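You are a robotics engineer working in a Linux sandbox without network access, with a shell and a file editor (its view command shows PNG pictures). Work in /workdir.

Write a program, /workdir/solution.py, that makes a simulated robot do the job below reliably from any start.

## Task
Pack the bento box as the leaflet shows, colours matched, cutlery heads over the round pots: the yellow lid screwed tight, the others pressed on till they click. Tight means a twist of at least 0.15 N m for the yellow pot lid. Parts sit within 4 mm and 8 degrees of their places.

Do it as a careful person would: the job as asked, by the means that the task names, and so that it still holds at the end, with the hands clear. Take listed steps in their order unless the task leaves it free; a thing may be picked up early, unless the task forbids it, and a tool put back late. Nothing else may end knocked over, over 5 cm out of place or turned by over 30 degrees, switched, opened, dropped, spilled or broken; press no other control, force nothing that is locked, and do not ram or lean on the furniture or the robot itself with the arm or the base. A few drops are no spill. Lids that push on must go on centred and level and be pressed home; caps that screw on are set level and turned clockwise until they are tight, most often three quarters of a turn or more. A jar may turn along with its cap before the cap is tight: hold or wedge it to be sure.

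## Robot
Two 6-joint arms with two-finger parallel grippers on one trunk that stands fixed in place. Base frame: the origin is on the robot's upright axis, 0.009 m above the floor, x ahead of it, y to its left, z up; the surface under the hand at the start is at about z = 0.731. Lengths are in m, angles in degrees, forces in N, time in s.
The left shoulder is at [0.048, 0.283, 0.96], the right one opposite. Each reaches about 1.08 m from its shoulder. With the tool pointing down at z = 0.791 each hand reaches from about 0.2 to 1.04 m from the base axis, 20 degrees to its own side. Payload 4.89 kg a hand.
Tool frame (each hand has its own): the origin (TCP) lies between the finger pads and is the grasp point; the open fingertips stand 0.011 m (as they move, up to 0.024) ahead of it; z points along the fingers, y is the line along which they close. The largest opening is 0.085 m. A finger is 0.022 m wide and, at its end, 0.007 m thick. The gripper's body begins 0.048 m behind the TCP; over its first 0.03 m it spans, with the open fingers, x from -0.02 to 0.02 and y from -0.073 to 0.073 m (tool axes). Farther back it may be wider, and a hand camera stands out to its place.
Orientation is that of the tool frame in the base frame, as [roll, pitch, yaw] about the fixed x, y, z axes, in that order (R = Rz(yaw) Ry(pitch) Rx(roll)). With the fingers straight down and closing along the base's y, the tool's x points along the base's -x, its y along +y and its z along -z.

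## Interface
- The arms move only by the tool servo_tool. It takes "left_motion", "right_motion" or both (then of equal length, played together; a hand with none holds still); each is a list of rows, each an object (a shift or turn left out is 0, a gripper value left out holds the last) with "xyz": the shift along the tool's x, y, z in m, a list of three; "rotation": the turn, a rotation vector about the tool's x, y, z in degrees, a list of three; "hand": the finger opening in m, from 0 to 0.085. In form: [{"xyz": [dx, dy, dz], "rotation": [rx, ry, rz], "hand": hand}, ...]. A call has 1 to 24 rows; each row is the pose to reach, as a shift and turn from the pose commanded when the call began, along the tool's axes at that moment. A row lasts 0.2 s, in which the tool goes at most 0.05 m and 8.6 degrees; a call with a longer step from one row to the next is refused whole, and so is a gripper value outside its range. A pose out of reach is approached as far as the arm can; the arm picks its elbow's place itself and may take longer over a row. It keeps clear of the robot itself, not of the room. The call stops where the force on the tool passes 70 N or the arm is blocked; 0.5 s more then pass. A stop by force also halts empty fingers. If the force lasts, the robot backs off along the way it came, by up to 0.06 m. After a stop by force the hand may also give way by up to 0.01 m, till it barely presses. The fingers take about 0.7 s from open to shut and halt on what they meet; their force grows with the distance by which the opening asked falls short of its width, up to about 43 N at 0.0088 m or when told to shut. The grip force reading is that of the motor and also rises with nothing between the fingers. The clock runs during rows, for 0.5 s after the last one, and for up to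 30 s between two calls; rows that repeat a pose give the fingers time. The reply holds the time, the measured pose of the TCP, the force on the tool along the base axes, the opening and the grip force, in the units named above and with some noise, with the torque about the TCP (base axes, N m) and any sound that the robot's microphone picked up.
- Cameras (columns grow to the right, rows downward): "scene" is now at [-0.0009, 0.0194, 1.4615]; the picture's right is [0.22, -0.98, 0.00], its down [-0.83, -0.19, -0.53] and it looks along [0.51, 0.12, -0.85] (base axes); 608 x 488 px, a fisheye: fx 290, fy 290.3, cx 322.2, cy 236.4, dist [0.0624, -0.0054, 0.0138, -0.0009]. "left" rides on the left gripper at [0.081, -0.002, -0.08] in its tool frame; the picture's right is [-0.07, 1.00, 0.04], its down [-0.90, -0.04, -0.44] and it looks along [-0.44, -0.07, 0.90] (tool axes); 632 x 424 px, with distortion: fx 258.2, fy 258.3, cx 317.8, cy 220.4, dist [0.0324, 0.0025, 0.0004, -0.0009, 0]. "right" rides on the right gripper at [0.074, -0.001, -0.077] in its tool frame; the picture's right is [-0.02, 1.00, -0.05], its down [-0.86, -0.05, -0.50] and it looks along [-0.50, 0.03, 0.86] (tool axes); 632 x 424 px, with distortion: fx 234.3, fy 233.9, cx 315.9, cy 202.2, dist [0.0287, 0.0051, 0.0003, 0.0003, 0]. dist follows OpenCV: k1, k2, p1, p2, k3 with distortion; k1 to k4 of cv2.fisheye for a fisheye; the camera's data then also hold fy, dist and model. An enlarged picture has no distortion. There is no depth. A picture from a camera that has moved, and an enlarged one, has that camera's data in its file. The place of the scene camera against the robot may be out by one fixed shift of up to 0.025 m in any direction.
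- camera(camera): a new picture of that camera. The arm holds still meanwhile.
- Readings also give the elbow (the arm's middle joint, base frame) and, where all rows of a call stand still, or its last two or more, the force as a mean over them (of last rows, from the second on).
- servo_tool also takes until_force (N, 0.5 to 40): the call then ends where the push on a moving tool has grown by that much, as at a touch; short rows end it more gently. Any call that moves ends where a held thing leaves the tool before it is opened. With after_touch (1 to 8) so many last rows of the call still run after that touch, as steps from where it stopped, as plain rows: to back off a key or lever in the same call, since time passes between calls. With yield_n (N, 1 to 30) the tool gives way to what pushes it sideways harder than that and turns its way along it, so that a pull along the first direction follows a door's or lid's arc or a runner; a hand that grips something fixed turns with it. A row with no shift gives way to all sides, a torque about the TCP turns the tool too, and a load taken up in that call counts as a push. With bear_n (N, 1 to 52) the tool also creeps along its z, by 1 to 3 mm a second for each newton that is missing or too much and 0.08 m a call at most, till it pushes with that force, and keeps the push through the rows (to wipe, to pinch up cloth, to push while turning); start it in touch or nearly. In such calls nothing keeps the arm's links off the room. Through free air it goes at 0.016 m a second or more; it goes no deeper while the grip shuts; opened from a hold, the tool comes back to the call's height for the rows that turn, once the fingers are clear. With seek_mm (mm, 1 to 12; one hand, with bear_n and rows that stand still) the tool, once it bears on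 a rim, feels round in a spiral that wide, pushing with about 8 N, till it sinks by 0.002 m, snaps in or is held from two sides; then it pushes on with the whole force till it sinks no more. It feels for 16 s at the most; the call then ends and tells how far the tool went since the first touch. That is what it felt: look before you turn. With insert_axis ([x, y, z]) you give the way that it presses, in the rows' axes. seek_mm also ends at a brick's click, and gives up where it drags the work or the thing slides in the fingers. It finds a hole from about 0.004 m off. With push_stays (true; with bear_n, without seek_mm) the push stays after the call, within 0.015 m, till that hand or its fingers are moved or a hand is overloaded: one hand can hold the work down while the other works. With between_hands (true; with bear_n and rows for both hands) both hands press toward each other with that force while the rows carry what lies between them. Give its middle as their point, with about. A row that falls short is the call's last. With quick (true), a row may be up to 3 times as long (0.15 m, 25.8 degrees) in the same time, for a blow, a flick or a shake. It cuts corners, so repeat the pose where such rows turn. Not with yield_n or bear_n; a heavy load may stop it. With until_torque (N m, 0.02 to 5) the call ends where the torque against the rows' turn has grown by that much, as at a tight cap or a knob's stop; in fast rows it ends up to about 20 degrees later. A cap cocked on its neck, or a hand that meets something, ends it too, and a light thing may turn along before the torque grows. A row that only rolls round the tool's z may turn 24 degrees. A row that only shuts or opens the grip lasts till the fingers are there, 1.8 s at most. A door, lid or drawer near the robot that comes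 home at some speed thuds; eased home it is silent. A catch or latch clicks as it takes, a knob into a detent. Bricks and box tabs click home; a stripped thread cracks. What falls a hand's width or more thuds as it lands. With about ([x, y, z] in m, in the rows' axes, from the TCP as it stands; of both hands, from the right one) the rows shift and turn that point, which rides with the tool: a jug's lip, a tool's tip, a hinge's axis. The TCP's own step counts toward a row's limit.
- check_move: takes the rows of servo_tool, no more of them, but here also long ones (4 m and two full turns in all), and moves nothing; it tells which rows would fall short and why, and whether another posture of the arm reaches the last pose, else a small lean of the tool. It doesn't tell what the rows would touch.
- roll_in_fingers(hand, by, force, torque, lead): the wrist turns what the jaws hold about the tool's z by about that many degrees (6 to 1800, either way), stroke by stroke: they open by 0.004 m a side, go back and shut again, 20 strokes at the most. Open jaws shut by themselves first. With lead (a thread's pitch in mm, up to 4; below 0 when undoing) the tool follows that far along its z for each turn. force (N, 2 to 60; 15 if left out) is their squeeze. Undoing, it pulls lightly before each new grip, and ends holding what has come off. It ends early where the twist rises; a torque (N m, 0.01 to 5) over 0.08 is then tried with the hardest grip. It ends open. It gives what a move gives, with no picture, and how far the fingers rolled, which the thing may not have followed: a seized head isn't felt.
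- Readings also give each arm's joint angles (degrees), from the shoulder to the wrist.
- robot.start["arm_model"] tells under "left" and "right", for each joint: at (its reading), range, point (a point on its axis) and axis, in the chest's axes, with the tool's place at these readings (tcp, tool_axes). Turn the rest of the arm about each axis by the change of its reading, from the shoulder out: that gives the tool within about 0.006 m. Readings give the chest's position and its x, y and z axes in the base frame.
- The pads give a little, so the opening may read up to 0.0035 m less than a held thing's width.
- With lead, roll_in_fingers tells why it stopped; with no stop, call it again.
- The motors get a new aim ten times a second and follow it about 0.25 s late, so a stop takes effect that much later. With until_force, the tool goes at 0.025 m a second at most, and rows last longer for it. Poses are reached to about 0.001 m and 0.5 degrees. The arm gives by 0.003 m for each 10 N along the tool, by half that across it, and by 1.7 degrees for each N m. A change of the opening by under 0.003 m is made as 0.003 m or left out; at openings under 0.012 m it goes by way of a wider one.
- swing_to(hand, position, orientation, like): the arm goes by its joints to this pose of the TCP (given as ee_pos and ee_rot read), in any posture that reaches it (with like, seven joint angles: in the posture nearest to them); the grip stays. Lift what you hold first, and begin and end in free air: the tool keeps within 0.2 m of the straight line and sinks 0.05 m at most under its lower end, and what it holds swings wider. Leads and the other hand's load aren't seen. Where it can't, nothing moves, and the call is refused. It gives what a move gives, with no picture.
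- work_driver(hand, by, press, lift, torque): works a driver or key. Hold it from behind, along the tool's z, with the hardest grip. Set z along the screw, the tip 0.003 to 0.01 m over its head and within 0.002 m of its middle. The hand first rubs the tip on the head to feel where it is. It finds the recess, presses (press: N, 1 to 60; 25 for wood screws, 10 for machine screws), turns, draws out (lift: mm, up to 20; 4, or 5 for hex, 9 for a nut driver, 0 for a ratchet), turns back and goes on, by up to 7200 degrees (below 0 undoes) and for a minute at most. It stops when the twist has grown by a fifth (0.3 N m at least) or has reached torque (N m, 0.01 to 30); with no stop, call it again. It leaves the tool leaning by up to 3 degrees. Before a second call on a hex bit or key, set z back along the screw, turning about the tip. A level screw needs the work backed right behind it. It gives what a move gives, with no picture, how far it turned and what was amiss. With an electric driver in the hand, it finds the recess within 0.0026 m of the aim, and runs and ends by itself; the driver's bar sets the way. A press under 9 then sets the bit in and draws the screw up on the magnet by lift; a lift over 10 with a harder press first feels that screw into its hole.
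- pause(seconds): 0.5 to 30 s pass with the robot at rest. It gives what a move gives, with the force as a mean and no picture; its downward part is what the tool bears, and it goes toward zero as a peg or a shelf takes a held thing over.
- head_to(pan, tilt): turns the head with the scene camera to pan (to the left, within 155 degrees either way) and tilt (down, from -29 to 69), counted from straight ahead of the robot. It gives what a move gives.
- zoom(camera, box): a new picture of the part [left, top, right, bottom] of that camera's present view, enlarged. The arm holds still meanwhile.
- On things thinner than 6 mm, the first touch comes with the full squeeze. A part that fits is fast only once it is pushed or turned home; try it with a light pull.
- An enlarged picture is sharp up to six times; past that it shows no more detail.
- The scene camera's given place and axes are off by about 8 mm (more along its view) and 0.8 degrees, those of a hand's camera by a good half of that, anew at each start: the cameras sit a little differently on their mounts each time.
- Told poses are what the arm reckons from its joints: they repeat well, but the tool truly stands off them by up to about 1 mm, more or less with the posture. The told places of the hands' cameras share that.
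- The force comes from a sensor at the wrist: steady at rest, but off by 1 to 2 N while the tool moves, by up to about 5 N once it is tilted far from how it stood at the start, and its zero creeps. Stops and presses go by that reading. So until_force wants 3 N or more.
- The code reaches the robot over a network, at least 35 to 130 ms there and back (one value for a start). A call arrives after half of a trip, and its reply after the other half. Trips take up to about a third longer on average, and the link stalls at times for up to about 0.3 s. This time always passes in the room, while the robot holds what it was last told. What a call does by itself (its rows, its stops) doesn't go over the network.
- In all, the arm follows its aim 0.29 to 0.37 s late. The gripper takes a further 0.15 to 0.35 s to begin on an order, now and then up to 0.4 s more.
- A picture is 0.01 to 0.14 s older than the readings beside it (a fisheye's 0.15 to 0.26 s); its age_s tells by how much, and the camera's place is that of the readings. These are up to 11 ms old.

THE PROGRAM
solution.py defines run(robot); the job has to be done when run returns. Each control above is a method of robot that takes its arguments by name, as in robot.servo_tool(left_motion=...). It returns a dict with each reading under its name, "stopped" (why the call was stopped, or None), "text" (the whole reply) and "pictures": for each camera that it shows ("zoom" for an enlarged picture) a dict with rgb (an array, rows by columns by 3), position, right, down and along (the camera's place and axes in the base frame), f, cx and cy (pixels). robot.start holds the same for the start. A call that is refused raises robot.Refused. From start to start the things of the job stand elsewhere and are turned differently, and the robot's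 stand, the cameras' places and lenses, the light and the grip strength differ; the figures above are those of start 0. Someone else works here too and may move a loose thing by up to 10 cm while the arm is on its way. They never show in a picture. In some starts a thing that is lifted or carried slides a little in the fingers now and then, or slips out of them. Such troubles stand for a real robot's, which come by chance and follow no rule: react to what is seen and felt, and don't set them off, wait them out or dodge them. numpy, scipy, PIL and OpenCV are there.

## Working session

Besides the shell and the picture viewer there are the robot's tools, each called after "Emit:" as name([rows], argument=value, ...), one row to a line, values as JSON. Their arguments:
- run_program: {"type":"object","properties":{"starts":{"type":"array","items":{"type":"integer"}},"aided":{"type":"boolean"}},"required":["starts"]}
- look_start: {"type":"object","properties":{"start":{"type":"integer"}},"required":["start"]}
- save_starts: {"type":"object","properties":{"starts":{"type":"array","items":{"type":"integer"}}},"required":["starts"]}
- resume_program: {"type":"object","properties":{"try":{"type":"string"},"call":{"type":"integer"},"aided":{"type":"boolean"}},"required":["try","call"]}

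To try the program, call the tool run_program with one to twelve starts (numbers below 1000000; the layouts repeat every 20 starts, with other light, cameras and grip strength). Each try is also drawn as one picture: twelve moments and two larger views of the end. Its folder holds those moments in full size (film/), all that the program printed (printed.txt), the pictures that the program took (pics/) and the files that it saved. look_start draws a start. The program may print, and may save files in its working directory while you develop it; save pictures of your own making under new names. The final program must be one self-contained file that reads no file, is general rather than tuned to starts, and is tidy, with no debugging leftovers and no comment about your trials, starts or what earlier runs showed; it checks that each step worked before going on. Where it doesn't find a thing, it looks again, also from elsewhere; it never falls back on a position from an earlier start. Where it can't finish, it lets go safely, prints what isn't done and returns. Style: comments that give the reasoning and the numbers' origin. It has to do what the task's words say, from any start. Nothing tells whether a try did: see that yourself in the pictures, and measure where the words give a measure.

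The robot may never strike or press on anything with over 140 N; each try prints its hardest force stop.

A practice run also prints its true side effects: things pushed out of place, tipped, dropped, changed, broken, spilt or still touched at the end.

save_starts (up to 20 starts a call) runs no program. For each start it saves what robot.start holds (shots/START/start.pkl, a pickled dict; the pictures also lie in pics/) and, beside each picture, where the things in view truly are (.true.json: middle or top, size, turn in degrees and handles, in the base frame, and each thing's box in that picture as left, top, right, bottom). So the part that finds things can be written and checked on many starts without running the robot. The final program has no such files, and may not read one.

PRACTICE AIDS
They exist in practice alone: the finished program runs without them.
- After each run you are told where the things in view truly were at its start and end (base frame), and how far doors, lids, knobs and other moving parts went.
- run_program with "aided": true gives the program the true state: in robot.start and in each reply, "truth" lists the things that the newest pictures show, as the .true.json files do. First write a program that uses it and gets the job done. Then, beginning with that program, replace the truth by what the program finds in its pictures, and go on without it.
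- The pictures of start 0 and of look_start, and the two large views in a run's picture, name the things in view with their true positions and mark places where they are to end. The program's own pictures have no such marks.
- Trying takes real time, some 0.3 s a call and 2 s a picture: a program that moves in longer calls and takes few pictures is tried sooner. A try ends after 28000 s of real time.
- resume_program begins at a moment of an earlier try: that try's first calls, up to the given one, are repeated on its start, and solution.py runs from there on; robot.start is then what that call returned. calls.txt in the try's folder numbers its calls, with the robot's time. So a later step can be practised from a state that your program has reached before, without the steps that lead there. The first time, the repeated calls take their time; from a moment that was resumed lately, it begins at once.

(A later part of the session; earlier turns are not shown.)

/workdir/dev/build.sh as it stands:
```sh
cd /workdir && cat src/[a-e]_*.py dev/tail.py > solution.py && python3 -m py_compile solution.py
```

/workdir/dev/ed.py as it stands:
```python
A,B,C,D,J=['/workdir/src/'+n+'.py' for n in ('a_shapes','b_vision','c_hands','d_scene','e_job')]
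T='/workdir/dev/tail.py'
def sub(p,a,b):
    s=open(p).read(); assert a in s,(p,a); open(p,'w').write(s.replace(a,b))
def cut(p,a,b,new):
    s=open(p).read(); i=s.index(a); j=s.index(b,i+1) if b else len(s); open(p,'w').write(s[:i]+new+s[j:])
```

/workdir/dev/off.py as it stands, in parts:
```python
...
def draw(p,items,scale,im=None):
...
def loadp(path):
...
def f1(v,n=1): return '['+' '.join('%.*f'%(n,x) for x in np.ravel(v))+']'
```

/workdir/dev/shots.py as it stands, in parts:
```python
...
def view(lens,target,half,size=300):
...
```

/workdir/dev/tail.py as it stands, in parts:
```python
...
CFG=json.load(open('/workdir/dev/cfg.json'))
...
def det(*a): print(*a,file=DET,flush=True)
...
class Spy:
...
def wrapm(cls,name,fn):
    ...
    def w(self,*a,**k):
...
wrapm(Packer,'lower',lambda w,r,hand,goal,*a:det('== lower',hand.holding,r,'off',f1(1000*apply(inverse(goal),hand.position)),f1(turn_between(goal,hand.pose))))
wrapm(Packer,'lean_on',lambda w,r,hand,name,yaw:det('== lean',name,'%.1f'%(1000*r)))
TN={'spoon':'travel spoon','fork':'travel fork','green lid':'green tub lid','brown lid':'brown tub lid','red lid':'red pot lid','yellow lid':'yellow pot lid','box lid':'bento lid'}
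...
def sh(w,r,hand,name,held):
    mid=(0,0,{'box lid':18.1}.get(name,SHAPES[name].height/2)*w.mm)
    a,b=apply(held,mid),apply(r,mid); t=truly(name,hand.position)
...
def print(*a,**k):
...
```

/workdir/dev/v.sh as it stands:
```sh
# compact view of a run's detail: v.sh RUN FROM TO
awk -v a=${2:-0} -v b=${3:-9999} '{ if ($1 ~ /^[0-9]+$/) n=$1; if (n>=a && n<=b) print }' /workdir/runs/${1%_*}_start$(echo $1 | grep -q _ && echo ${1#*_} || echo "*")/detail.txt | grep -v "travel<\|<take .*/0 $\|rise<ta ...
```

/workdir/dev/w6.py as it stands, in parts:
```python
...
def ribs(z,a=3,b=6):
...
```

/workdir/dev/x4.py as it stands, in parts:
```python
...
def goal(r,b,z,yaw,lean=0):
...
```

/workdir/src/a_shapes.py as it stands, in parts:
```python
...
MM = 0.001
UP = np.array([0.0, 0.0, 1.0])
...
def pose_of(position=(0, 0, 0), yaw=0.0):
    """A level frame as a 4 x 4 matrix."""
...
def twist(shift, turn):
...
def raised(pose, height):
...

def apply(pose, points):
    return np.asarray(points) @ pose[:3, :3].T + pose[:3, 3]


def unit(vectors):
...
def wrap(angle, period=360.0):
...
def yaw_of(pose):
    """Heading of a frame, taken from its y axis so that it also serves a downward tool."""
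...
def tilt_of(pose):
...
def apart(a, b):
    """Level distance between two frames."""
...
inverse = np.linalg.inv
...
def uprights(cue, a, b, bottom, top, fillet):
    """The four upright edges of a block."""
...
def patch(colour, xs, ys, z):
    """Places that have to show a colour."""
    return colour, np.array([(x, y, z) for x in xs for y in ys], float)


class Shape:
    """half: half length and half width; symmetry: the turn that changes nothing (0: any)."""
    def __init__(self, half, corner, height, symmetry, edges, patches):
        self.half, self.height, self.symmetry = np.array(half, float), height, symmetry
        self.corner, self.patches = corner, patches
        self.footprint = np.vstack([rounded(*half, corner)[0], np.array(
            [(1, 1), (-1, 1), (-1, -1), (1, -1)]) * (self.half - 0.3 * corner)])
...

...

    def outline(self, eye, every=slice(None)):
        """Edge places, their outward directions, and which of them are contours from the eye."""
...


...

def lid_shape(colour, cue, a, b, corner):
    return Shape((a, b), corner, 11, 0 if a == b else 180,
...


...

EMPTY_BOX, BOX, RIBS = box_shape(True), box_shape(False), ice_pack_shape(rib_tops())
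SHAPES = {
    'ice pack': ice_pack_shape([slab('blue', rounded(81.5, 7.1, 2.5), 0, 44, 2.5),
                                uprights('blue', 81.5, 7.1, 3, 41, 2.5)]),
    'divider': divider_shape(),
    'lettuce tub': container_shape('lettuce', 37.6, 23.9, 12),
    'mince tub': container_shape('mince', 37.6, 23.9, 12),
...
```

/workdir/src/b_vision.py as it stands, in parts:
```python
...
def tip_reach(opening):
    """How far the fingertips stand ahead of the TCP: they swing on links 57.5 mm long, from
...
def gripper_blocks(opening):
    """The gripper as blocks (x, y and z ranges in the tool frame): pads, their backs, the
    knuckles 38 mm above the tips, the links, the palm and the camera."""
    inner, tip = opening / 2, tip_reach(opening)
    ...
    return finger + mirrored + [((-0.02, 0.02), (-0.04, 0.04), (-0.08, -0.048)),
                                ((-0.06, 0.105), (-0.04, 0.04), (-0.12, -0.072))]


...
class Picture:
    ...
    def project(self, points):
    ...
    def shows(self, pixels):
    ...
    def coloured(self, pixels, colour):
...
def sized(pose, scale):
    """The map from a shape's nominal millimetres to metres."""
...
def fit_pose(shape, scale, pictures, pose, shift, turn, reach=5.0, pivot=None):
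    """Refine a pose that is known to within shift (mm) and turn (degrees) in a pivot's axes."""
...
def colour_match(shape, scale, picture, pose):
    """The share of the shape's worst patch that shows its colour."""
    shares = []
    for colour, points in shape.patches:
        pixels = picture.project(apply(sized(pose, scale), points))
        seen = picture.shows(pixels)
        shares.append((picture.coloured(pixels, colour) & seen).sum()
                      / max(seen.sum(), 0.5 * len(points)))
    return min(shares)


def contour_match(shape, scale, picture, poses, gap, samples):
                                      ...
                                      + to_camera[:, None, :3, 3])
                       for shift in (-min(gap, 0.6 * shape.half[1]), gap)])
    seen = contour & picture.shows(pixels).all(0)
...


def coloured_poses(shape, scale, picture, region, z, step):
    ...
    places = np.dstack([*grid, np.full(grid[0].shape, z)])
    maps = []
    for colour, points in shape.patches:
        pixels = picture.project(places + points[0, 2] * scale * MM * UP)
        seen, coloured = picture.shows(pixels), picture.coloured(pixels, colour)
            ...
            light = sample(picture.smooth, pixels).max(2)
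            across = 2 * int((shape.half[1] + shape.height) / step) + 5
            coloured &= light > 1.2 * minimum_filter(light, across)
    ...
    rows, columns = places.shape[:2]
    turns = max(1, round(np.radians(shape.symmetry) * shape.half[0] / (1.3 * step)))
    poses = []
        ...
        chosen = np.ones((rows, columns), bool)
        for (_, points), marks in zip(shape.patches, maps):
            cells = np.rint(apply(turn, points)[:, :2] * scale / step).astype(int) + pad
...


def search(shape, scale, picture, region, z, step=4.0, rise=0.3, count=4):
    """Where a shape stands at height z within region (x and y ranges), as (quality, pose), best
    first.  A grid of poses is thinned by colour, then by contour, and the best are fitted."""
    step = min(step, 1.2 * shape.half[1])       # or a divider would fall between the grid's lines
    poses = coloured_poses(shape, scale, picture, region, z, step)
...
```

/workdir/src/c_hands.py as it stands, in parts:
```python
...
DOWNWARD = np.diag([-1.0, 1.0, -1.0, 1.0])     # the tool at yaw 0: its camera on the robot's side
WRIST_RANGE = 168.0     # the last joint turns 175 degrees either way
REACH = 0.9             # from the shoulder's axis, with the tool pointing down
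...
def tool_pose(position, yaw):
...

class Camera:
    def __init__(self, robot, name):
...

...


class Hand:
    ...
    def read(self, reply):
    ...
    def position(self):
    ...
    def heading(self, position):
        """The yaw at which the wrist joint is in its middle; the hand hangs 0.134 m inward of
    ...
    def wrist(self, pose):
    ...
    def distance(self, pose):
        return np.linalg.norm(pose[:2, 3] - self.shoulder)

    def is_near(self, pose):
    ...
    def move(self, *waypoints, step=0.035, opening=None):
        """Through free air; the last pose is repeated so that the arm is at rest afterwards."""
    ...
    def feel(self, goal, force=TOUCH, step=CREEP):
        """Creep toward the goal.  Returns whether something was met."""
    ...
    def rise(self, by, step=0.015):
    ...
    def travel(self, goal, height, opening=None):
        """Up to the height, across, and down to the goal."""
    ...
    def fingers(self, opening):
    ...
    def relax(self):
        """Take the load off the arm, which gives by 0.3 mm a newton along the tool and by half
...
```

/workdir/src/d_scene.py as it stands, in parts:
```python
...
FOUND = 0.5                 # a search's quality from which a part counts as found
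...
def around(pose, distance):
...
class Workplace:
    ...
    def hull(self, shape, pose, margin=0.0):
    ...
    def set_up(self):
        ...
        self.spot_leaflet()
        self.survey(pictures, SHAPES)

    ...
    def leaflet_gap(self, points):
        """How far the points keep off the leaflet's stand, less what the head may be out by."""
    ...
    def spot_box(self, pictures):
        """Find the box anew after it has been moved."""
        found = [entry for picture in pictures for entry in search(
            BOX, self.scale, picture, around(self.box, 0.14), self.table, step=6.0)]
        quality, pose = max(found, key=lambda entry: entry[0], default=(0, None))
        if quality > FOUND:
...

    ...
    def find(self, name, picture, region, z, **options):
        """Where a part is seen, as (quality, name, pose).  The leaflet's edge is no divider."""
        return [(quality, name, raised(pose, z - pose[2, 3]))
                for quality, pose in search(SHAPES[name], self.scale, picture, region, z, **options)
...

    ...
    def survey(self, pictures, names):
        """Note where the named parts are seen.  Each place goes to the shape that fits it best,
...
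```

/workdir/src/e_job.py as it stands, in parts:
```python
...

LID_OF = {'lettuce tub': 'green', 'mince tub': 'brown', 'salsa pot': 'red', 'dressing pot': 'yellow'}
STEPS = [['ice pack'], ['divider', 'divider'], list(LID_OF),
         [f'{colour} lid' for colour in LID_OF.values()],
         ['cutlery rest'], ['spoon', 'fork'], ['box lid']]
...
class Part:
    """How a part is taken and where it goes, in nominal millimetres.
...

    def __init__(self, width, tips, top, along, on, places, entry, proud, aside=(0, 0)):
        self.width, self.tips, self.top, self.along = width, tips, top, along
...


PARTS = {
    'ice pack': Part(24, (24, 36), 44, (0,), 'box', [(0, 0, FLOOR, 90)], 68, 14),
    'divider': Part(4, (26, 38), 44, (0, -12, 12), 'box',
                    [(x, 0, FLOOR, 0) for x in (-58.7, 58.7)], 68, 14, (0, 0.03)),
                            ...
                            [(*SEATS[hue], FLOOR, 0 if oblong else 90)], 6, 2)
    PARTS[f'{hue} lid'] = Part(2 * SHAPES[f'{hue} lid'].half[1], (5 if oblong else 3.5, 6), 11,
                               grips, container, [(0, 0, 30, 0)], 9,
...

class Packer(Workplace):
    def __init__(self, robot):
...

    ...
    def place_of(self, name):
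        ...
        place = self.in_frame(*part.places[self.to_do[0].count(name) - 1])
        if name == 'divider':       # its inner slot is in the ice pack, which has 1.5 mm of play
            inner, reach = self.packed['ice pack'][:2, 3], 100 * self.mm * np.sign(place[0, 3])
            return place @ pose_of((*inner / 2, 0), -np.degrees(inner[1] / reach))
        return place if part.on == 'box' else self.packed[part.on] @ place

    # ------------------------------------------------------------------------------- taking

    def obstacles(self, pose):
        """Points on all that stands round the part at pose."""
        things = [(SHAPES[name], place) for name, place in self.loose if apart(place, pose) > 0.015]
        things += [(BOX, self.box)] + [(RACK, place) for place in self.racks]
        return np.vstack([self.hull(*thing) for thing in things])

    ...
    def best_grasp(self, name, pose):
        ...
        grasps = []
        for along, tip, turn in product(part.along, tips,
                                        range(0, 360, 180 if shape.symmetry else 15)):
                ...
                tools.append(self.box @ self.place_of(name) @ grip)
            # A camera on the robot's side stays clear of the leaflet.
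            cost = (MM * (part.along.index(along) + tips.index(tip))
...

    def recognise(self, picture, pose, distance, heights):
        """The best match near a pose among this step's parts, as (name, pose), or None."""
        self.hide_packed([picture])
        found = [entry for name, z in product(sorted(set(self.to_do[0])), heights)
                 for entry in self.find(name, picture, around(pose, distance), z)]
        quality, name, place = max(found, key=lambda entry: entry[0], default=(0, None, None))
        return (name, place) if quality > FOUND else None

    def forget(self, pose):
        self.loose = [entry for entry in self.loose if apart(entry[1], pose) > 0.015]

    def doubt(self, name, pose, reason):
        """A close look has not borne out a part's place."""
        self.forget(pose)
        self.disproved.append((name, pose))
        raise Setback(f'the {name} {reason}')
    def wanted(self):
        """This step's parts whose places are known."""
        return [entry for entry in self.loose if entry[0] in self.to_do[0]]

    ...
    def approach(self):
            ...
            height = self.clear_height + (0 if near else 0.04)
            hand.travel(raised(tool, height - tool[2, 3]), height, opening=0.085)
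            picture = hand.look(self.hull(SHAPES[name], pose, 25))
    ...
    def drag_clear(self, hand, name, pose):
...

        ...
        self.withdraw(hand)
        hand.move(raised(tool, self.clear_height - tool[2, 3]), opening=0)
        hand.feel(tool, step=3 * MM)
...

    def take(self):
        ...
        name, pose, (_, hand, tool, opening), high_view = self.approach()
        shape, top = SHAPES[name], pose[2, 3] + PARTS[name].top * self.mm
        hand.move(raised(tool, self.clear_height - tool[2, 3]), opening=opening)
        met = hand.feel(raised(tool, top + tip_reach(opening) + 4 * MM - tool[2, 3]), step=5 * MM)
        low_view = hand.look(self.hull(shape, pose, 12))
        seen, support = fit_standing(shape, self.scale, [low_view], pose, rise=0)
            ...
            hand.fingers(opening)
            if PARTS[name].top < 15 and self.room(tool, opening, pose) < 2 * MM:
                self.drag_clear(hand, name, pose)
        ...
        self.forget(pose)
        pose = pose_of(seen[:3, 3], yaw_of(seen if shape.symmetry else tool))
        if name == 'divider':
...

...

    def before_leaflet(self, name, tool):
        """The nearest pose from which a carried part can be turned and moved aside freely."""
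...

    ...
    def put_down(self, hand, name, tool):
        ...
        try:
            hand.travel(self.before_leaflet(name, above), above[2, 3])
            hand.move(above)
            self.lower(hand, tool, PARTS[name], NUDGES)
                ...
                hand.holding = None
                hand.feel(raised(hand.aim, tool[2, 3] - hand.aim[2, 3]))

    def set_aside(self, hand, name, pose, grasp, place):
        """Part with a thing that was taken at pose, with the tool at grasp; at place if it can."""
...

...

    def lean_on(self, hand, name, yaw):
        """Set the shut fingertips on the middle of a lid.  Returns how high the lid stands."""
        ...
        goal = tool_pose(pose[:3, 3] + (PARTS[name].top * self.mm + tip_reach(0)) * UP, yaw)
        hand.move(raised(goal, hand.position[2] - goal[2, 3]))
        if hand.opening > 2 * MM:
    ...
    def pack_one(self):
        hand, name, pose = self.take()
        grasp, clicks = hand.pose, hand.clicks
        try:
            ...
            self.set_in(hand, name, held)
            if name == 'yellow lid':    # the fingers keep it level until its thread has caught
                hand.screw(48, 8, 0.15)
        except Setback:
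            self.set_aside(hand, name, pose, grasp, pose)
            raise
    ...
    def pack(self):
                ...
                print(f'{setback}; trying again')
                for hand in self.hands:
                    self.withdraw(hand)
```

View /tmp/m2.png

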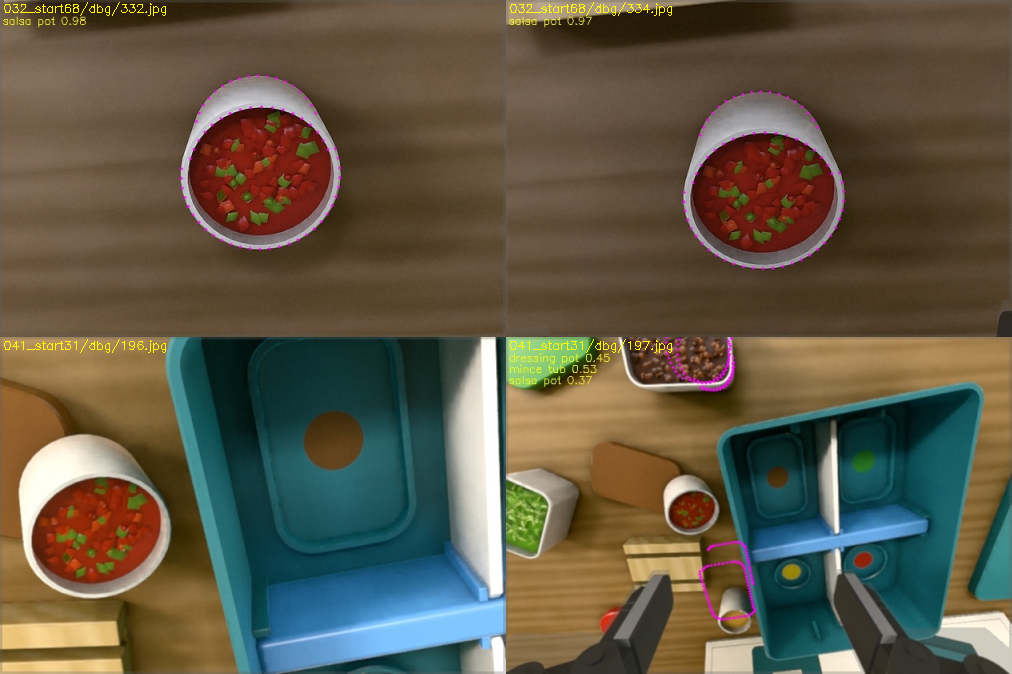

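```bash
cd /workdir; cp -r src /tmp/src_before_right; cat > /tmp/e1.py <<'E'
exec(open('/workdir/dev/ed.py').read())
# ---- shapes
sub(A,'''def apply(pose, points):''','''def pivoted(point, turn):
    """A turn (a rotation vector in degrees) about a point."""
    return twist(point, np.radians(turn)) @ pose_of(np.negative(point))


def apply(pose, points):''')
sub(A,'''    """Places that have to show a colour."""
    return colour, np.array([(x, y, z) for x in xs for y in ys], float)''','''    """Places that have to show a colour, and the way that they face."""
    return colour, np.array([(x, y, z) for x in xs for y in ys], float), UP''')
sub(A,'''        self.corner, self.patches = corner, patches
''','''        self.corner, self.patches, self.stance = corner, patches, np.eye(4)
''')
sub(A,'''    def outline(self, eye, every=slice(None)):''','''    def fallen(self, foot, slope, symmetry, edges, ends, top):
        """The shape after a fall about its length, toward the new +x.  foot, slope: the height and
        rise of its axis then; edges, ends: further edges and patches; top: the new top's patch.
        The new shape's stance is the pose of the old frame in the new one."""
        stance = twist((-self.height / 2, 0, foot), (0, np.pi / 2 - slope, 0)) @ pose_of(yaw=90)
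        rows, turn = np.vstack([self.rows, *edges]), stance[:3, :3]
        rows[:, :12] = (rows[:, :12].reshape(-1, 3) @ turn.T).reshape(-1, 12)
        rows[:, :3] += stance[:3, 3]
        ends = [(colour, apply(stance, points), turn @ facing) for colour, points, facing in ends]
        shape = Shape((self.height / 2, self.half[0]), 2, 2 * foot + 2 * slope * self.height,
                      symmetry, [rows], [top] + ends)
        shape.stance = stance
        return shape

    def outline(self, eye, every=slice(None)):''')
sub(A,'''def lid_shape(colour''','''def fallen_container(shape):
    """Its sides now make the outline; the food or the white bottom tells which end is in view."""
    a, b = shape.half
    sides = [uprights('white', a - less, b - less, z - 5, z + 5, shape.corner - less)
             for z, less in ((8, 1.2), (19, 0.75), (30, 0.3))]
    bottom = ('white', shape.patches[0][1] * (1, 1, 0), -UP)
    return shape.fallen(b - 1.5, 1.5 / 38, 360, sides, shape.patches + [bottom],
                        patch('white', (-11, 0, 11), (-a / 3, 0, a / 3), 2 * b - 3))


def lid_shape(colour''')
sub(A,'''EMPTY_BOX, BOX, RIBS = ''','''LID_OF = {'lettuce tub': 'green', 'mince tub': 'brown',
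          'salsa pot': 'red', 'dressing pot': 'yellow'}
EMPTY_BOX, BOX, RIBS = ''')
open(A,'a').write('''# The tall parts may topple when they slip or are pushed.  The ice pack then lies on its ribs.
SHAPES.update({f'fallen {name}': fallen_container(SHAPES[name]) for name in LID_OF})
SHAPES['fallen ice pack'] = SHAPES['ice pack'].fallen(
    12, 0, 180, [], [], patch('blue', (-15, 15), range(-70, 71, 20), 19))
''')
sub(J,'''LID_OF = {'lettuce tub': 'green', 'mince tub': 'brown', 'salsa pot': 'red', 'dressing pot': 'yellow'}
''','')
# ---- vision
sub(B,'''    for colour, points in shape.patches:
        pixels = picture.project(apply(sized(pose, scale), points))
        seen = picture.shows(pixels)
        shares.append((picture.coloured(pixels, colour) & seen).sum()
                      / max(seen.sum(), 0.5 * len(points)))
    return min(shares)
''','''    eye = apply(inverse(sized(pose, scale)), picture.pose[:3, 3])
    for colour, points, facing in shape.patches:
        if unit(eye - points[0]) @ facing > 0.3:
            pixels = picture.project(apply(sized(pose, scale), points))
            seen = picture.shows(pixels)
            shares.append((picture.coloured(pixels, colour) & seen).sum()
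                          / max(seen.sum(), 0.5 * len(points)))
    return min(shares, default=0)


def fit_askew(shape, scale, picture, pose):
    """(quality, pose) of a part that is seen about where it would stand at pose, but may rest
    partly or wholly on a lid or the like."""
    top = shape.height * scale * MM * UP
    pose = pose_of(0.008 * unit(picture.pose[:3, 3] - pose[:3, 3] - top)) @ pose
    tilts = np.degrees(7 / shape.half[::-1])
    fits = [fit_pose(shape, scale, [picture], pose @ pivoted(top, (*(tilts * way), 0)), (8, 8, 5),
                     (*tilts, 8 if shape.symmetry else 0)) for way in product((-1, 0, 1), repeat=2)]
    pose, support = max(fits, key=lambda entry: entry[1])
    return support * colour_match(shape, scale, picture, pose), pose
''')
sub(B,'''0.6 * shape.half[1]), gap''','''0.6 * shape.half.min()), gap''')
sub(B,'''    maps = []
    for colour, points in shape.patches:
''','''    patches, maps = [entry[:2] for entry in shape.patches if entry[2] is UP], []
    for colour, points in patches:
''')
sub(B,'''int((shape.half[1] + shape.height)''','''int((shape.half.min() + shape.height)''')
sub(B,'''* shape.half[0] / (1.3''','''* shape.half.max() / (1.3''')
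sub(B,'''zip(shape.patches, maps)''','''zip(patches, maps)''')
sub(B,'''1.2 * shape.half[1])       #''','''1.2 * shape.half.min())    #''')
E
python3 /tmp/e1.py; cat > dev/fall.py <<'E'
exec(open('/workdir/dev/off.py').read())
import os
ims=[]
for r,lo,hi,nm,sc,tb in (('032_start68',330,520,'dressing pot',1.0723,0.7294),('041_start31',195,260,'salsa pot',1.0777,0.7442),('041_start36',59,90,'ice pack',1.0223,0.7311)):
  cnt=0
  for n in range(lo,hi):
    f=f'/workdir/runs/{r}/dbg/{n:03d}.pkl'
    if not os.path.exists(f): continue
    p=loadp(f); t=[t for t in p.D['truth'] if t['name']==nm]
    if not t or p.camera.name=='scene': continue
    t=t[0]; px=p.project(np.array([t['centre']]))
    if not p.shows(px)[0]: continue
    cnt+=1
    if cnt>6: break
    reg=around(pose_of(t['centre']),0.13); t0=time.time()
    out=[];items=[]
    for name in (nm,'fallen '+nm):
        F=search(SHAPES[name],sc,p,reg,tb)
        if not F: out.append('none'); continue
        q,po=F[0]; qa,pa=fit_askew(SHAPES[name],sc,p,po)
        mid=lambda x:apply(sized(x,sc)@SHAPES[name].stance,(0,0,SHAPES[nm].height/2))
        out.append('%.2f d%s y%d | askew %.2f d%s tilt %.0f'%(q,f1(1000*(mid(po)-t['centre']),0),yaw_of(po),qa,f1(1000*(mid(pa)-t['centre']),0),tilt_of(pa)))
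        items+=[(q,SHAPES[name],po),(qa-0.1,SHAPES[name],pa)]
    print(r[-2:],n,' || '.join(out),'%.1fs'%(time.time()-t0))
    if items:
        q,s,po=max(items,key=lambda e:e[0]); im=draw(p,[(s,po)],sc); u,v=px[0].astype(int); R=int(p.f*0.09/np.linalg.norm(p.pose[:3,3]-t['centre'])*(0.6 if 'pot' in nm else 1.1))
        im=cv2.copyMakeBorder(im,R,R,R,R,0)[v:v+2*R,u:u+2*R]; ims.append(cv2.resize(im,(200,200)))
while len(ims)%6: ims.append(ims[0]*0)
cv2.imwrite('/tmp/m3.png',np.vstack([np.hstack(ims[k:k+6]) for k in range(0,len(ims),6)])[...,::-1])
E
python3 dev/fall.py
```

```text
68 358 0.09 d[29 -3 -0] y0 | askew 0.22 d[4 1 14] tilt 37 || 0.63 d[1 -0 -1] y-103 | askew 0.60 d[-2 3 5] tilt 10 0.4s
68 359 0.37 d[58 14 -0] y0 | askew 0.38 d[52 13 7] tilt 9 || 0.82 d[-0 -0 -1] y-102 | askew 0.86 d[-2 -2 3] tilt 8 0.5s
68 361 0.31 d[10 -40 -0] y0 | askew 0.32 d[-6 -41 12] tilt 13 || 0.74 d[-0 -1 -1] y-103 | askew 0.77 d[3 2 -3] tilt 5 0.4s
68 426 0.51 d[131 -107 -0] y0 | askew 0.00 d[136 -116 -13] tilt 39 || 0.88 d[-0 -1 -1] y-102 | askew 0.94 d[-3 -0 3] tilt 4 0.5s
68 428 0.30 d[45 -11 -0] y0 | askew 0.21 d[47 -9 7] tilt 6 || 0.74 d[-0 -0 -1] y-102 | askew 0.83 d[0 -2 3] tilt 18 0.5s
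68 430 0.39 d[83 -34 -0] y0 | askew 0.00 d[67 -52 1] tilt 43 || 0.82 d[0 2 -1] y-102 | askew 0.95 d[2 4 -4] tilt 19 0.4s
31 196 0.28 d[7 3 -8] y0 | askew 0.89 d[-0 0 -0] tilt 23 || 0.16 d[-20 3 -4] y116 | askew 0.21 d[-9 -1 -5] tilt 43 0.3s
31 197 0.39 d[-126 12 -7] y0 | askew 0.46 d[-124 8 8] tilt 20 || 0.23 d[109 32 -4] y142 | askew 0.18 d[105 39 3] tilt 41 0.3s
31 210 0.36 d[102 -58 -7] y0 | askew 0.44 d[94 -35 5] tilt 20 || 0.24 d[120 39 -4] y-96 | askew 0.34 d[103 44 10] tilt 14 0.3s
31 221 0.28 d[24 -45 -7] y0 | askew 0.28 d[29 -43 -3] tilt 12 || 0.00 d[-24 15 -4] y-87 | askew 0.02 d[-38 28 13] tilt 54 0.2s
31 247 0.26 d[88 -5 -7] y0 | askew 0.33 d[78 -2 5] tilt 19 || 0.22 d[98 129 -4] y33 | askew 0.34 d[93 137 -0] tilt 20 0.3s
36 59 0.48 d[-12 -1 11] y91 | askew 0.75 d[-13 2 18] tilt 16 || 0.95 d[0 0 0] y1 | askew 0.96 d[-2 0 3] tilt 5 0.4s
36 67 0.40 d[14 1 11] y92 | askew 0.65 d[-0 1 22] tilt 51 || 0.97 d[0 0 0] y2 | askew 0.98 d[0 0 1] tilt 0 0.4s
36 68 0.41 d[13 1 11] y91 | askew 0.00 d[0 1 1] tilt 90 || 1.00 d[0 1 0] y2 | askew 1.00 d[0 1 0] tilt 0 0.3s
36 74 0.35 d[-11 -0 10] y92 | askew 0.00 d[3 1 22] tilt 72 || 0.98 d[0 0 0] y2 | askew 0.99 d[0 0 1] tilt 0 0.3s
36 75 0.45 d[-12 1 10] y91 | askew 0.66 d[2 1 26] tilt 45 || 0.99 d[0 0 0] y2 | askew 0.99 d[0 1 1] tilt 0 0.3s
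36 81 0.63 d[-16 2 10] y92 | askew 0.00 d[-31 -1 25] tilt 99 || 0.97 d[-1 0 1] y2 | askew 0.98 d[-4 0 2] tilt 2 0.4s
```

View /tmp/m3.png

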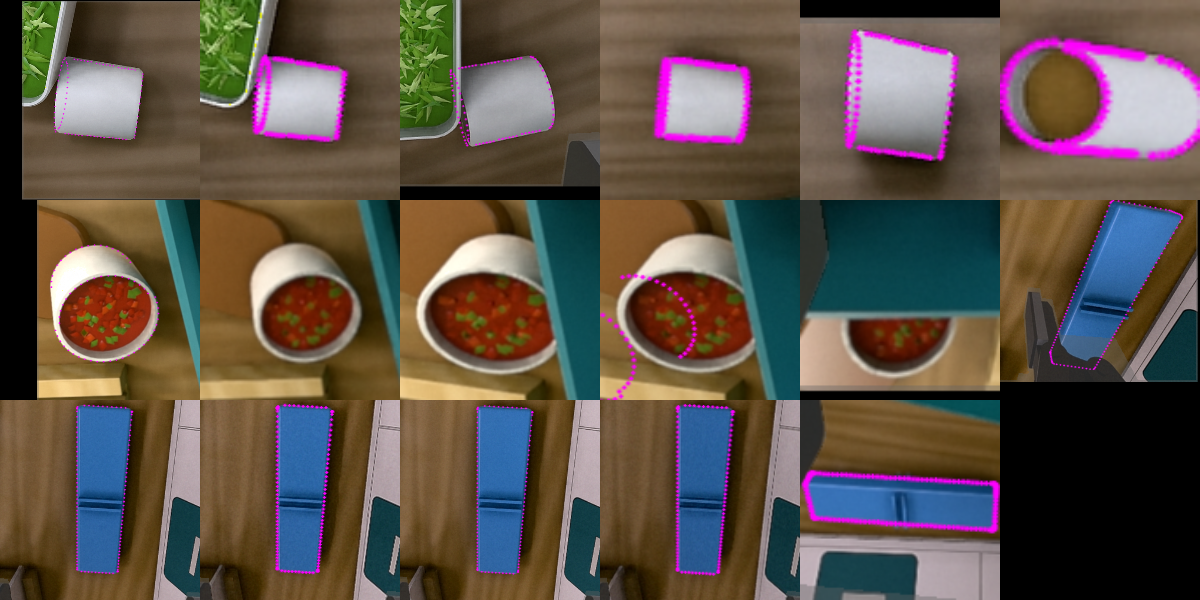

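```bash
cd /workdir; cat > /tmp/e2.py <<'E'
exec(open('/workdir/dev/ed.py').read())
sub(A,'''        rows, turn = np.vstack([self.rows, *edges]), stance[:3, :3]
''','''        outer = (self.out * self.points)[:, :2].sum(1) > 0
        rows, turn = np.vstack([self.rows[outer], *edges]), stance[:3, :3]
''')
sub(B,'''    tilts = np.degrees(7 / shape.half[::-1])
''','''    tilts = np.degrees(7 / shape.half[::-1].clip(22))
''')
sub(B,'''the palm and the camera."""''','''the palm, and the camera with the wrist."""''')
sub(B,'''(-0.04, 0.04), (-0.12, -0.072))]''','''(-0.04, 0.04), (-0.3, -0.072))]''')
# ---- hands
sub(C,'''        return np.linalg.norm(pose[:2, 3] - self.shoulder)
''','''        """Of the wrist, 0.25 m behind the TCP, from the shoulder's axis."""
        return np.linalg.norm(backed(pose, 0.25)[:2, 3] - self.shoulder)
''')
sub(C,'''class Camera:''','''def backed(tool, distance):
    return tool @ pose_of((0, 0, -distance))


class Camera:''')
sub(A,'''def pivoted(point''','''def at_height(pose, z):
    return raised(pose, z - pose[2, 3])


def pivoted(point''')
# ---- scene
sub(D,'''        found = [entry for picture in pictures for entry in search(
            BOX, self.scale, picture, around(self.box, 0.14), self.table, step=6.0)]
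''','''        found = [(quality, pose) for picture in pictures for quality, pose in search(
            BOX, self.scale, picture, around(self.box, 0.14), self.table, step=6.0)
            if abs(wrap(yaw_of(pose) - yaw_of(self.box), 180)) < 45]
''')
sub(D,'''        """Find the box anew after it has been moved."""''','''        """Find the box anew after it has been moved.  Where only a corner of it shows, a box
        across it would fit as well; the one that has turned less is taken."""''')
sub(D,'''raised(pose, z - pose[2, 3]))''','''at_height(pose, z))''')
sub(D,'''        self.survey(pictures, SHAPES)''','''        self.survey(pictures, [name for name in SHAPES if 'fallen' not in name])''')
# ---- job
sub(J,'''    def __init__(self, width, tips, top, along, on, places, entry, proud, aside=(0, 0)):''',
'''    def __init__(self, width, tips, top, along, on=None, places=(), entry=8, proud=8, aside=(0, 0)):''')
sub(J,'''    'divider': Part(4,''','''    'fallen ice pack': Part(11.2, (19.7, 19.7), 24, (0,)),       # taken by its upper ribs
    'divider': Part(4,''')
sub(J,'''    PARTS[f'{hue} lid'] =''','''    length, width = 2 * SHAPES[container].half
    PARTS[f'fallen {container}'] = Part(length, (width - 34, width - 30), width, (0,))
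    PARTS[f'{hue} lid'] =''')
cut(J,'''        for along, tip, turn in product(part.along, tips,''','''            # A camera on the robot''','''        # The camera allows the hand a lean of 30 degrees toward it and 60 away from it, which
        # makes the quarter turn that sets a fallen part upright.
        fallen = 'fallen' in name
        lean = pivoted((0.011, 0, tip_reach(width)), (0, -30 * fallen, 0))
        turns = range(-180, 180, shape.symmetry if fallen else 180 if shape.symmetry else 15)
        for along, tip, turn in product(part.along, tips, turns):
            grip = tool_pose((along * self.mm, 0, tip + tip_reach(width)), turn) @ lean
            tools = [pose @ grip]
            if shape.symmetry == 360 and not fallen:
                tools.append(self.box @ self.place_of(name) @ grip)
''')
cut(J,'''    def recognise(self''','''    def forget(self''','''    def recognise(self, picture, pose, distance, heights):
        """The best match near a pose among this step's parts, as (name, pose), or None.  A tilted
        outline fits more easily than a level one, so more is asked of it."""
        self.hide_packed([picture])
        found = [entry for name, z in product(SHAPES, heights) if upright(name) in self.to_do[0]
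                 for entry in self.find(name, picture, around(pose, distance), z)]
        if all(quality <= FOUND for quality, _, _ in found):
            fits = [(name, *fit_askew(SHAPES[name], self.scale, picture, place))
                    for quality, name, place in found if quality > 0.15]
            found = [(quality - 0.15, name, place) for name, quality, place in fits
                     if tilt_of(place) < 30]
        quality, name, place = max(found, key=lambda entry: entry[0], default=(0, None, None))
        return (name, place) if quality > FOUND else None

''')
sub(J,'''if entry[0] in self.to_do[0]]''','''if upright(entry[0]) in self.to_do[0]]''')
sub(J,'''class Packer(Workplace):''','''def upright(name):
    return name.removeprefix('fallen ')


class Packer(Workplace):''')
sub(J,'''raised(tool, height - tool[2, 3])''','''at_height(tool, height)''')
sub(J,'''raised(tool, self.clear_height - tool[2, 3]), opening=0)''','''at_height(tool, self.clear_height), opening=0)''')
cut(J,'''        hand.move(raised(tool, self.clear_height - tool[2, 3]), opening=opening)''','''        low_view = hand''','''        hover = backed(tool, (top - tool[2, 3]) / -tool[2, 2] + tip_reach(opening) + 4 * MM)
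        hand.move(at_height(hover, self.clear_height), opening=opening)
        met = hand.feel(hover, step=5 * MM)
''')
sub(J,'''        shape, top = SHAPES[name], pose[2, 3] + PARTS[name].top * self.mm
''','''        shape, top = SHAPES[name], pose[2, 3] + PARTS[name].top * self.mm
''')
sub(J,'''            if PARTS[name].top < 15 and self.room(tool, opening, pose) < 2 * MM:''','''            if top < self.table + 15 * self.mm and self.room(tool, opening, pose) < 2 * MM:''')
cut(J,'''        pose = pose_of(seen[:3, 3], yaw_of(seen if shape''','''    def before_leaflet''','''        if name == 'divider':
            self.racks.append(at_height(seen, self.table))
        if not shape.symmetry:
            seen[:3, :3] = (tool @ DOWNWARD)[:3, :3]
        return hand, name, seen

    def lift(self, hand, name, pose):
        above = raised(hand.aim, self.carry_height - pose[2, 3])
        hand.rise(0.02, step=0.006)
        hand.move(above, self.before_leaflet(name, above), step=0.015)

''')
sub(J,'''            hand.travel(self.before_leaflet(name, above), above[2, 3])
''','''            hand.travel(self.before_leaflet(name, above), above[2, 3] + 0.02)
''')
sub(J,'''hand.feel(raised(hand.aim, tool[2, 3] - hand.aim[2, 3]))''','''hand.feel(at_height(hand.aim, tool[2, 3]))''')
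cut(J,'''    def set_aside(self''','''    def lean_on(self''','''    def set_aside(self, hand, name, held, place):
        """Part with what the hand holds, if it still does; at that place if it can."""
        if self.grips(hand, name):
            self.put_down(hand, name, place @ inverse(held))
        below = hand.pose @ held @ sized(np.eye(4), self.scale) @ SHAPES[name].stance
        self.let_go(hand, name)
        level = self.table if 'fallen' in name else place[2, 3]
        self.loose.append((upright(name), pose_of((*below[:2, 3], level), yaw_of(below))))

    def free_place(self, hand, name, pose, held):
        """Where a part that was taken at pose can be set upright, with room for it and the hand."""
        shape, stance = SHAPES[upright(name)], SHAPES[name].stance.copy()
        stance[:3, 3] *= self.mm
        places = []
        for x, y in product(np.arange(0.36, 0.72, 0.02), hand.sign * np.arange(0, 0.43, 0.02)):
            place = pose_of((x, y, self.table), yaw_of(pose))
            if 'fallen' in name:    # leaning outward, the wrist's links stay high over the table
                place = pose_of(place[:3, 3], hand.heading(np.array((x, y + 0.22 * hand.sign)))
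                                + 90 * hand.sign + 90)
            tool = place @ inverse(held @ stance)
            gap = min(self.gap(upright(name), pose, place), self.room(tool, 0.085, pose),
                      self.leaflet_gap(self.hull(shape, place)), 0.04)
            awkward = (not 0.32 < hand.distance(tool) < REACH - 0.2 * hand.flipped
                       or abs(hand.wrist(tool)) > WRIST_RANGE)
            places.append((gap - 0.02 * apart(place, pose) - awkward, place @ inverse(stance)))
        return max(places, key=lambda entry: entry[0])[1]

    def let_go(self, hand, name):
        hand.holding = None
        hand.relax()
        width = PARTS[name].width * self.mm
        for play in (3, 5.5, 8):        # a finger may halt on the box's wall
            hand.fingers(max(width + play * MM, 0.014))
            if hand.opening > width + 1.2 * MM:
                break
        self.withdraw(hand)

    def withdraw(self, hand):
        if hand.position[2] < self.clear_height + 0.02:
            hand.move(backed(hand.aim, 0.015), step=0.004)
            hand.rise(max(0.01, self.clear_height - hand.position[2]))

''')
sub(J,'''hand.move(raised(goal, hand.position[2] - goal[2, 3]))''','''hand.move(at_height(goal, hand.position[2]))''')
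cut(J,'''        grasp, clicks = hand.pose, hand.clicks''','''            if name == 'yellow lid':    # the''','''        held, clicks = inverse(hand.pose) @ pose, hand.clicks
        squared = inverse(tool_pose(hand.position, yaw_of(hand.pose))) @ pose
        squared[1, 3], squared[:3, :3] = 0, squared[:3, :3].round()     # as the pads leave it
        try:
            self.lift(hand, name, pose)
            # A flipped hand does not get to the box, nor does a leaning one.
            if hand.flipped or tilt_of(hand.pose @ DOWNWARD) > 3:
                return self.set_aside(hand, name, held, self.free_place(hand, name, pose, held))
            self.set_in(hand, name, squared)
''')
sub(J,'''            self.set_aside(hand, name, pose, grasp, pose)''','''            self.set_aside(hand, name, held, pose)''')
sub(J,'''                for hand in self.hands:
                    self.withdraw(hand)
''','''                for hand in self.hands:
                    self.withdraw(hand)
                if setbacks % 3 == 0:       # so that everything is looked for afresh
                    self.loose = []
''')
sub(T,'''    mid=(0,0,''','''    mid=(0,0,''')
E
python3 /tmp/e2.py; sh dev/build.sh; grep -n "==== state" runs/041_start36/detail.txt runs/032_start68/detail.txt runs/041_start31/detail.txt runs/041_start35/detail.txt runs/041_start34/detail.txt | cut -c6-90 | awk '{print $1,$3}' | sed 's/.detail.txt:[0-9]*:====//' | tr '\n' ';'
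```

```text
041_start36 52;032_start68 52;032_start68 80;032_start68 137;032_start68 315;032_start68 356;032_start68 383;032_start68 411;041_start31 79;041_start31 116;041_start31 152;041_start31 180;041_start31 223;041_start31 249;041_start31 276;041_start35 52;041_start35 85;041_start35 116;041_start35 146;041_start35 176;041_start35 202;041_start35 232;041_start35 258;041_start35 297;041_start35 367;041_start35 398;041_start35 435;041_start35 474;041_start35 502;041_start35 529;041_start35 558;041_start34 52;041_start34 80;041_start34 108;041_start34 135;041_start34 162;041_start34 188;041_start34 214;041_start34 240;041_start34 274;041_start34 332;041_start34 375;
```

```bash
cd /workdir; cat > /tmp/e3.py <<'E'
exec(open('/workdir/dev/ed.py').read())
cut(J,'''        if not shape.symmetry:
            seen[:3, :3] =''','''    def before_leaflet''','''        if not shape.symmetry:
            seen[:3, :3] = (tool @ DOWNWARD)[:3, :3]
        if 'fallen' in name:        # its top is the side toward the camera
            size = sized(np.eye(4), self.scale)
            seen = seen @ pose_of(yaw=180 * (seen[:3, 0] @ tool[:3, 0] < 0))
            seen = seen @ size @ shape.stance @ inverse(size)
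        return hand, name, seen

    def lift(self, hand, name, pose):
        above = raised(hand.aim, self.carry_height - self.hull(SHAPES[name], pose)[:, 2].min())
        hand.rise(0.02, step=0.006)
        hand.move(above, self.before_leaflet(name, above), step=0.015)

''')
cut(J,'''        below = hand.pose @ held @ sized''','''    def let_go''','''        below = hand.pose @ held
        self.let_go(hand, name)
        self.loose.append((upright(name), pose_of((*below[:2, 3], place[2, 3]), yaw_of(below))))

    def free_place(self, hand, name, pose, held):
        """Where a part that was taken at pose can stand upright, with room for it and the hand."""
        def standing(x, y):
            # Where the hand will lean far, it leans outward, so that the wrist's links stay high.
            sideways = hand.heading(np.array((x, y + 0.22 * hand.sign))) + 90 - 90 * hand.sign
            return pose_of((x, y, self.table), sideways if tilt_of(pose) > 45 else yaw_of(pose))

        def merit(place):
            tool = place @ inverse(held)
            gap = min(self.gap(name, pose, place), self.room(tool, 0.085, pose),
                      self.leaflet_gap(self.hull(SHAPES[name], place)), 0.04)
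            return (gap - 0.02 * apart(place, pose) - (abs(hand.wrist(tool)) > WRIST_RANGE)
                    - (not 0.32 < hand.distance(tool) < REACH - 0.2 * hand.flipped))

        return max((standing(x, hand.sign * y) for x in np.arange(0.36, 0.72, 0.02)
                    for y in np.arange(0, 0.43, 0.02)), key=merit)

''')
sub(J,'''            self.lift(hand, name, pose)
            # A flipped hand does not get to the box, nor does a leaning one.
            if hand.flipped or tilt_of(hand.pose @ DOWNWARD) > 3:
                return self.set_aside(hand, name, held, self.free_place(hand, name, pose, held))
''','''            self.lift(hand, upright(name), pose)
            if hand.flipped or tilt_of(pose) > 3:       # such a grasp is of no use at the box
                place = self.free_place(hand, upright(name), pose, held)
                return self.set_aside(hand, name, held, place)
''')
sub(T,'''wrapm(Packer,'lean_on\'''','''wrapm(Packer,'free_place',lambda w,r,*a:det('== free',f1(r[:3,3]*1000),'%.0f'%yaw_of(r)))
wrapm(Packer,'lean_on\'''')
E
python3 /tmp/e3.py; sh dev/build.sh; cat > dev/x_n.py <<'E'
w.to_do=w.to_do[:1]+[[]]*0
import builtins
full=[list(s) for s in STEPS]
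k=[i for i,s in enumerate(STEPS) if w.to_do[0][0] in s][0]
w.to_do=[CFG.get('only') or w.to_do[0]]+full[k+1:]
if CFG.get('forget'): w.loose=[]
n=len(w.to_do); tries=0
while len(w.to_do)==n and tries<8:
    tries+=1
    try: w.pack_one()
    except Setback as e:
        print(e)
        for h in w.hands: w.withdraw(h)
E
echo '{"state":"/workdir/runs/041_start36/state/52.pkl","exec":"/workdir/dev/x_n.py"}' > dev/cfg.json
```

```text
(no output)
```

Emit:
resume_program(try="041_start36", call=61, aided=true)

```text
start 36: the program ran to its end; ended at 247 s after 52 calls; force stops 0; side effects: none; picture: runs/042_start36/film.png
truly, at the start (base frame, m): bento box middle [0.516, 0.04, 0.768], turned 79.0 degrees; ice pack middle [0.667, -0.011, 0.754], turned -172.0 degrees; divider middle [0.641, -0.17, 0.759], turned 97.0 degrees; divider middle [0.678, -0.166, 0.759], turned 97.0 degrees; lettuce tub middle [0.388, -0.132, 0.751], turned -82.0 degrees; mince tub middle [0.846, -0.26, 0.751], turned -160.0 degrees; salsa pot middle [0.556, -0.26, 0.751], turned -98.0 degrees; dressing pot middle [0.454, -0.427, 0.751], turned 109.0 degrees; travel fork middle [0.389, 0.484, 0.736], turned -70.0 degrees; travel spoon middle [0.396, 0.198, 0.736], turned -84.0 degrees; cutlery rest middle [0.486, 0.314, 0.738], turned -95.0 degrees; green tub lid middle [0.484, -0.185, 0.737], turned -103.0 degrees; brown tub lid middle [0.674, -0.33, 0.737], turned -47.0 degrees; red pot lid middle [0.507, -0.354, 0.737], turned -93.0 degrees; yellow pot lid middle [0.58, -0.177, 0.737], turned -151.0 degrees; bento lid middle [0.663, 0.387, 0.75], turned -94.0 degrees
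truly, at the end (base frame, m): bento box middle [0.516, 0.04, 0.768], turned 79.0 degrees; ice pack middle [0.517, 0.039, 0.758], turned -101.0 degrees; divider middle [0.641, -0.17, 0.759], turned 97.0 degrees; divider middle [0.678, -0.166, 0.759], turned 97.0 degrees; lettuce tub middle [0.388, -0.132, 0.751], turned -82.0 degrees; mince tub middle [0.846, -0.26, 0.751], turned -160.0 degrees; salsa pot middle [0.556, -0.26, 0.751], turned -98.0 degrees; dressing pot middle [0.454, -0.427, 0.751], turned 109.0 degrees; travel fork middle [0.389, 0.484, 0.736], turned -70.0 degrees; travel spoon middle [0.396, 0.198, 0.736], turned -84.0 degrees; cutlery rest middle [0.486, 0.314, 0.738], turned -95.0 degrees; green tub lid middle [0.484, -0.185, 0.737], turned -103.0 degrees; brown tub lid middle [0.674, -0.33, 0.737], turned -47.0 degrees; red pot lid middle [0.507, -0.354, 0.737], turned -93.0 degrees; yellow pot lid middle [0.58, -0.177, 0.737], turned -151.0 degrees; bento lid middle [0.663, 0.387, 0.75], turned -94.0 degrees
left: [['divider', 'divider'], ['lettuce tub', 'mince tub', 'salsa pot', 'dressing pot'], ['green lid', 'brown lid', 'red lid', 'yellow lid'], ['cutlery rest'], ['spoon', 'fork'], ['box lid']] calls 104 cpu 2
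```

```bash
cd /workdir; W=175 sh dev/v.sh 042_36 53 84; ls runs/042_start36/film
```

```text
 56 search ice pack [0.43 0.38 0.37 0.34 0.33 0.31] [759.2 -19.9 730.9] 92.0
 56 search fallen ice pack [0.99 0.99 0.99 0.49 0.44 0.44] [758.1 -22.3 731.0] 2.0
 58 search ice pack [0.31 0.29 0.29 0.26] [747.4 -21.4 732.2] 92.1
 58 search fallen ice pack [1.00 1.00 1.00 0.44 0.13 0.06] [757.8 -23.2 732.1] 2.1
== approach fallen ice pack [757.8 -23.2 731.1] 2.1 merit 8.6 room 5.0
 61 fit take fallen ice pack 0.87 d [1.4 0.1 0.0] [0.0 0.0 0.1] at [759.2 -23.0 731.1] 2.2
 58 fit take fallen ice pack 0.94 d [-1.0 -0.1 0.5] [0.0 0.0 -0.1] at [758.2 -23.1 731.6] 2.2
63 r fingers<grips<take 2 p [745.2 -23.8 778.3] [180.0 29.7 -178.2] F [-0.1 0.5 0.9] T [-0.07 0.02 -0.05] w 11.7/38 
64 r move<rise<lift 5 p [745.4 -23.8 798.2] [180.0 29.7 -178.2] F [0.4 0.5 -0.7] T [-0.07 0.02 -0.04] w 11.7/37 
65 r move<lift 6 p [745.4 -23.7 857.0] [180.0 29.7 -178.2] F [0.2 0.6 -0.3] T [-0.05 0.04 -0.06] w 11.7/38 
== free [660.0 -420.0 731.1] 148
66 r fingers<grips<set_aside 2 p [745.4 -23.7 856.9] [180.0 29.7 -178.2] F [0.5 0.5 -0.3] T [-0.05 0.08 -0.04] w 11.7/38 
69 r move<put_down<set_aside 2 p [641.9 -449.8 851.7] [-178.9 -60.3 56.9] F [-0.8 1.4 -0.8] T [-0.15 -0.17 -0.16] w 11.7/38 
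70 r feel<lower<put_down 19 p [641.4 -449.3 778.6] [-178.9 -60.3 56.9] F [-0.4 1.5 -0.6] T [-0.19 -0.13 -0.12] w 11.7/37 
71 r feel<set_down<lower 11 p [641.4 -449.3 766.4] [-179.4 -60.6 57.3] F [-0.6 1.8 0.3] T [-0.16 -0.19 -0.20] w 11.7/38 stopped in row 11 
== lower fallen ice pack True off [-0.9 0.1 0.8] [-0.0 0.3 -0.1]
72 r fingers<let_go<set_aside 2 p [641.4 -449.3 766.4] [-179.4 -60.6 57.4] F [-0.8 1.8 0.0] T [-0.14 -0.19 -0.19] w 14.8/0 
73 r move<withdraw<let_go<set_aside 5 p [634.2 -460.4 773.9] [-179.4 -60.6 57.3] F [-0.7 1.5 0.1] T [-0.11 -0.16 -0.16] w 14.8/0 
74 r move<rise<withdraw<let_go 6 p [633.8 -460.5 847.8] [-179.4 -60.5 57.3] F [-0.8 1.7 -0.2] T [-0.10 -0.20 -0.19] w 14.8/0 
==== state 74 left [['ice pack']] cpu 1
 77 search ice pack [0.92 0.92 0.91 0.48 0.44] [660.3 -419.4 730.8] 147.9
 79 search ice pack [0.91 0.91 0.91 0.48 0.43] [660.3 -419.7 730.8] 147.8
== approach ice pack [660.3 -419.7 731.1] 147.8 merit 8.5 room 43.0
 82 fit take ice pack 0.89 d [0.4 0.1 0.0] [0.0 0.0 -0.0] at [659.9 -419.6 731.1] 147.8
 79 fit take ice pack 0.90 d [-0.3 -0.0 -0.4] [0.0 0.0 0.0] at [660.2 -419.7 730.7] 147.8
84 r fingers<grips<take 2 p [660.4 -420.2 779.7] [179.7 0.3 147.7] F [-0.2 0.2 1.1] T [0.00 0.05 0.02] w 24.6/38 
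00_0s.png
01_11s.png
02_34s.png
03_46s.png
04_61s.png
05_86s.png
06_99s.png
07_151s.png
08_169s.png
09_190s.png
10_226s.png
11_247s.png
```

```bash
cd /workdir; python3 - <<'E'
exec(open('/workdir/dev/ed.py').read())
sub(J,"place)), 0.04)","place)), 0.025)")
E
sh dev/build.sh; grep -h "slipped" runs/032_start68/detail.txt runs/041_start31/detail.txt; echo '{"state":"/workdir/runs/032_start68/state/315.pkl","exec":"/workdir/dev/x_n.py","only":["dressing pot"],"forget":1}' > dev/cfg.json
```

```text
!!!! 97 the divider slipped in the fingers; trying again
!!!! 330 the dressing pot slipped in the fingers; trying again
!!!! 194 the salsa pot slipped in the fingers; trying again
```

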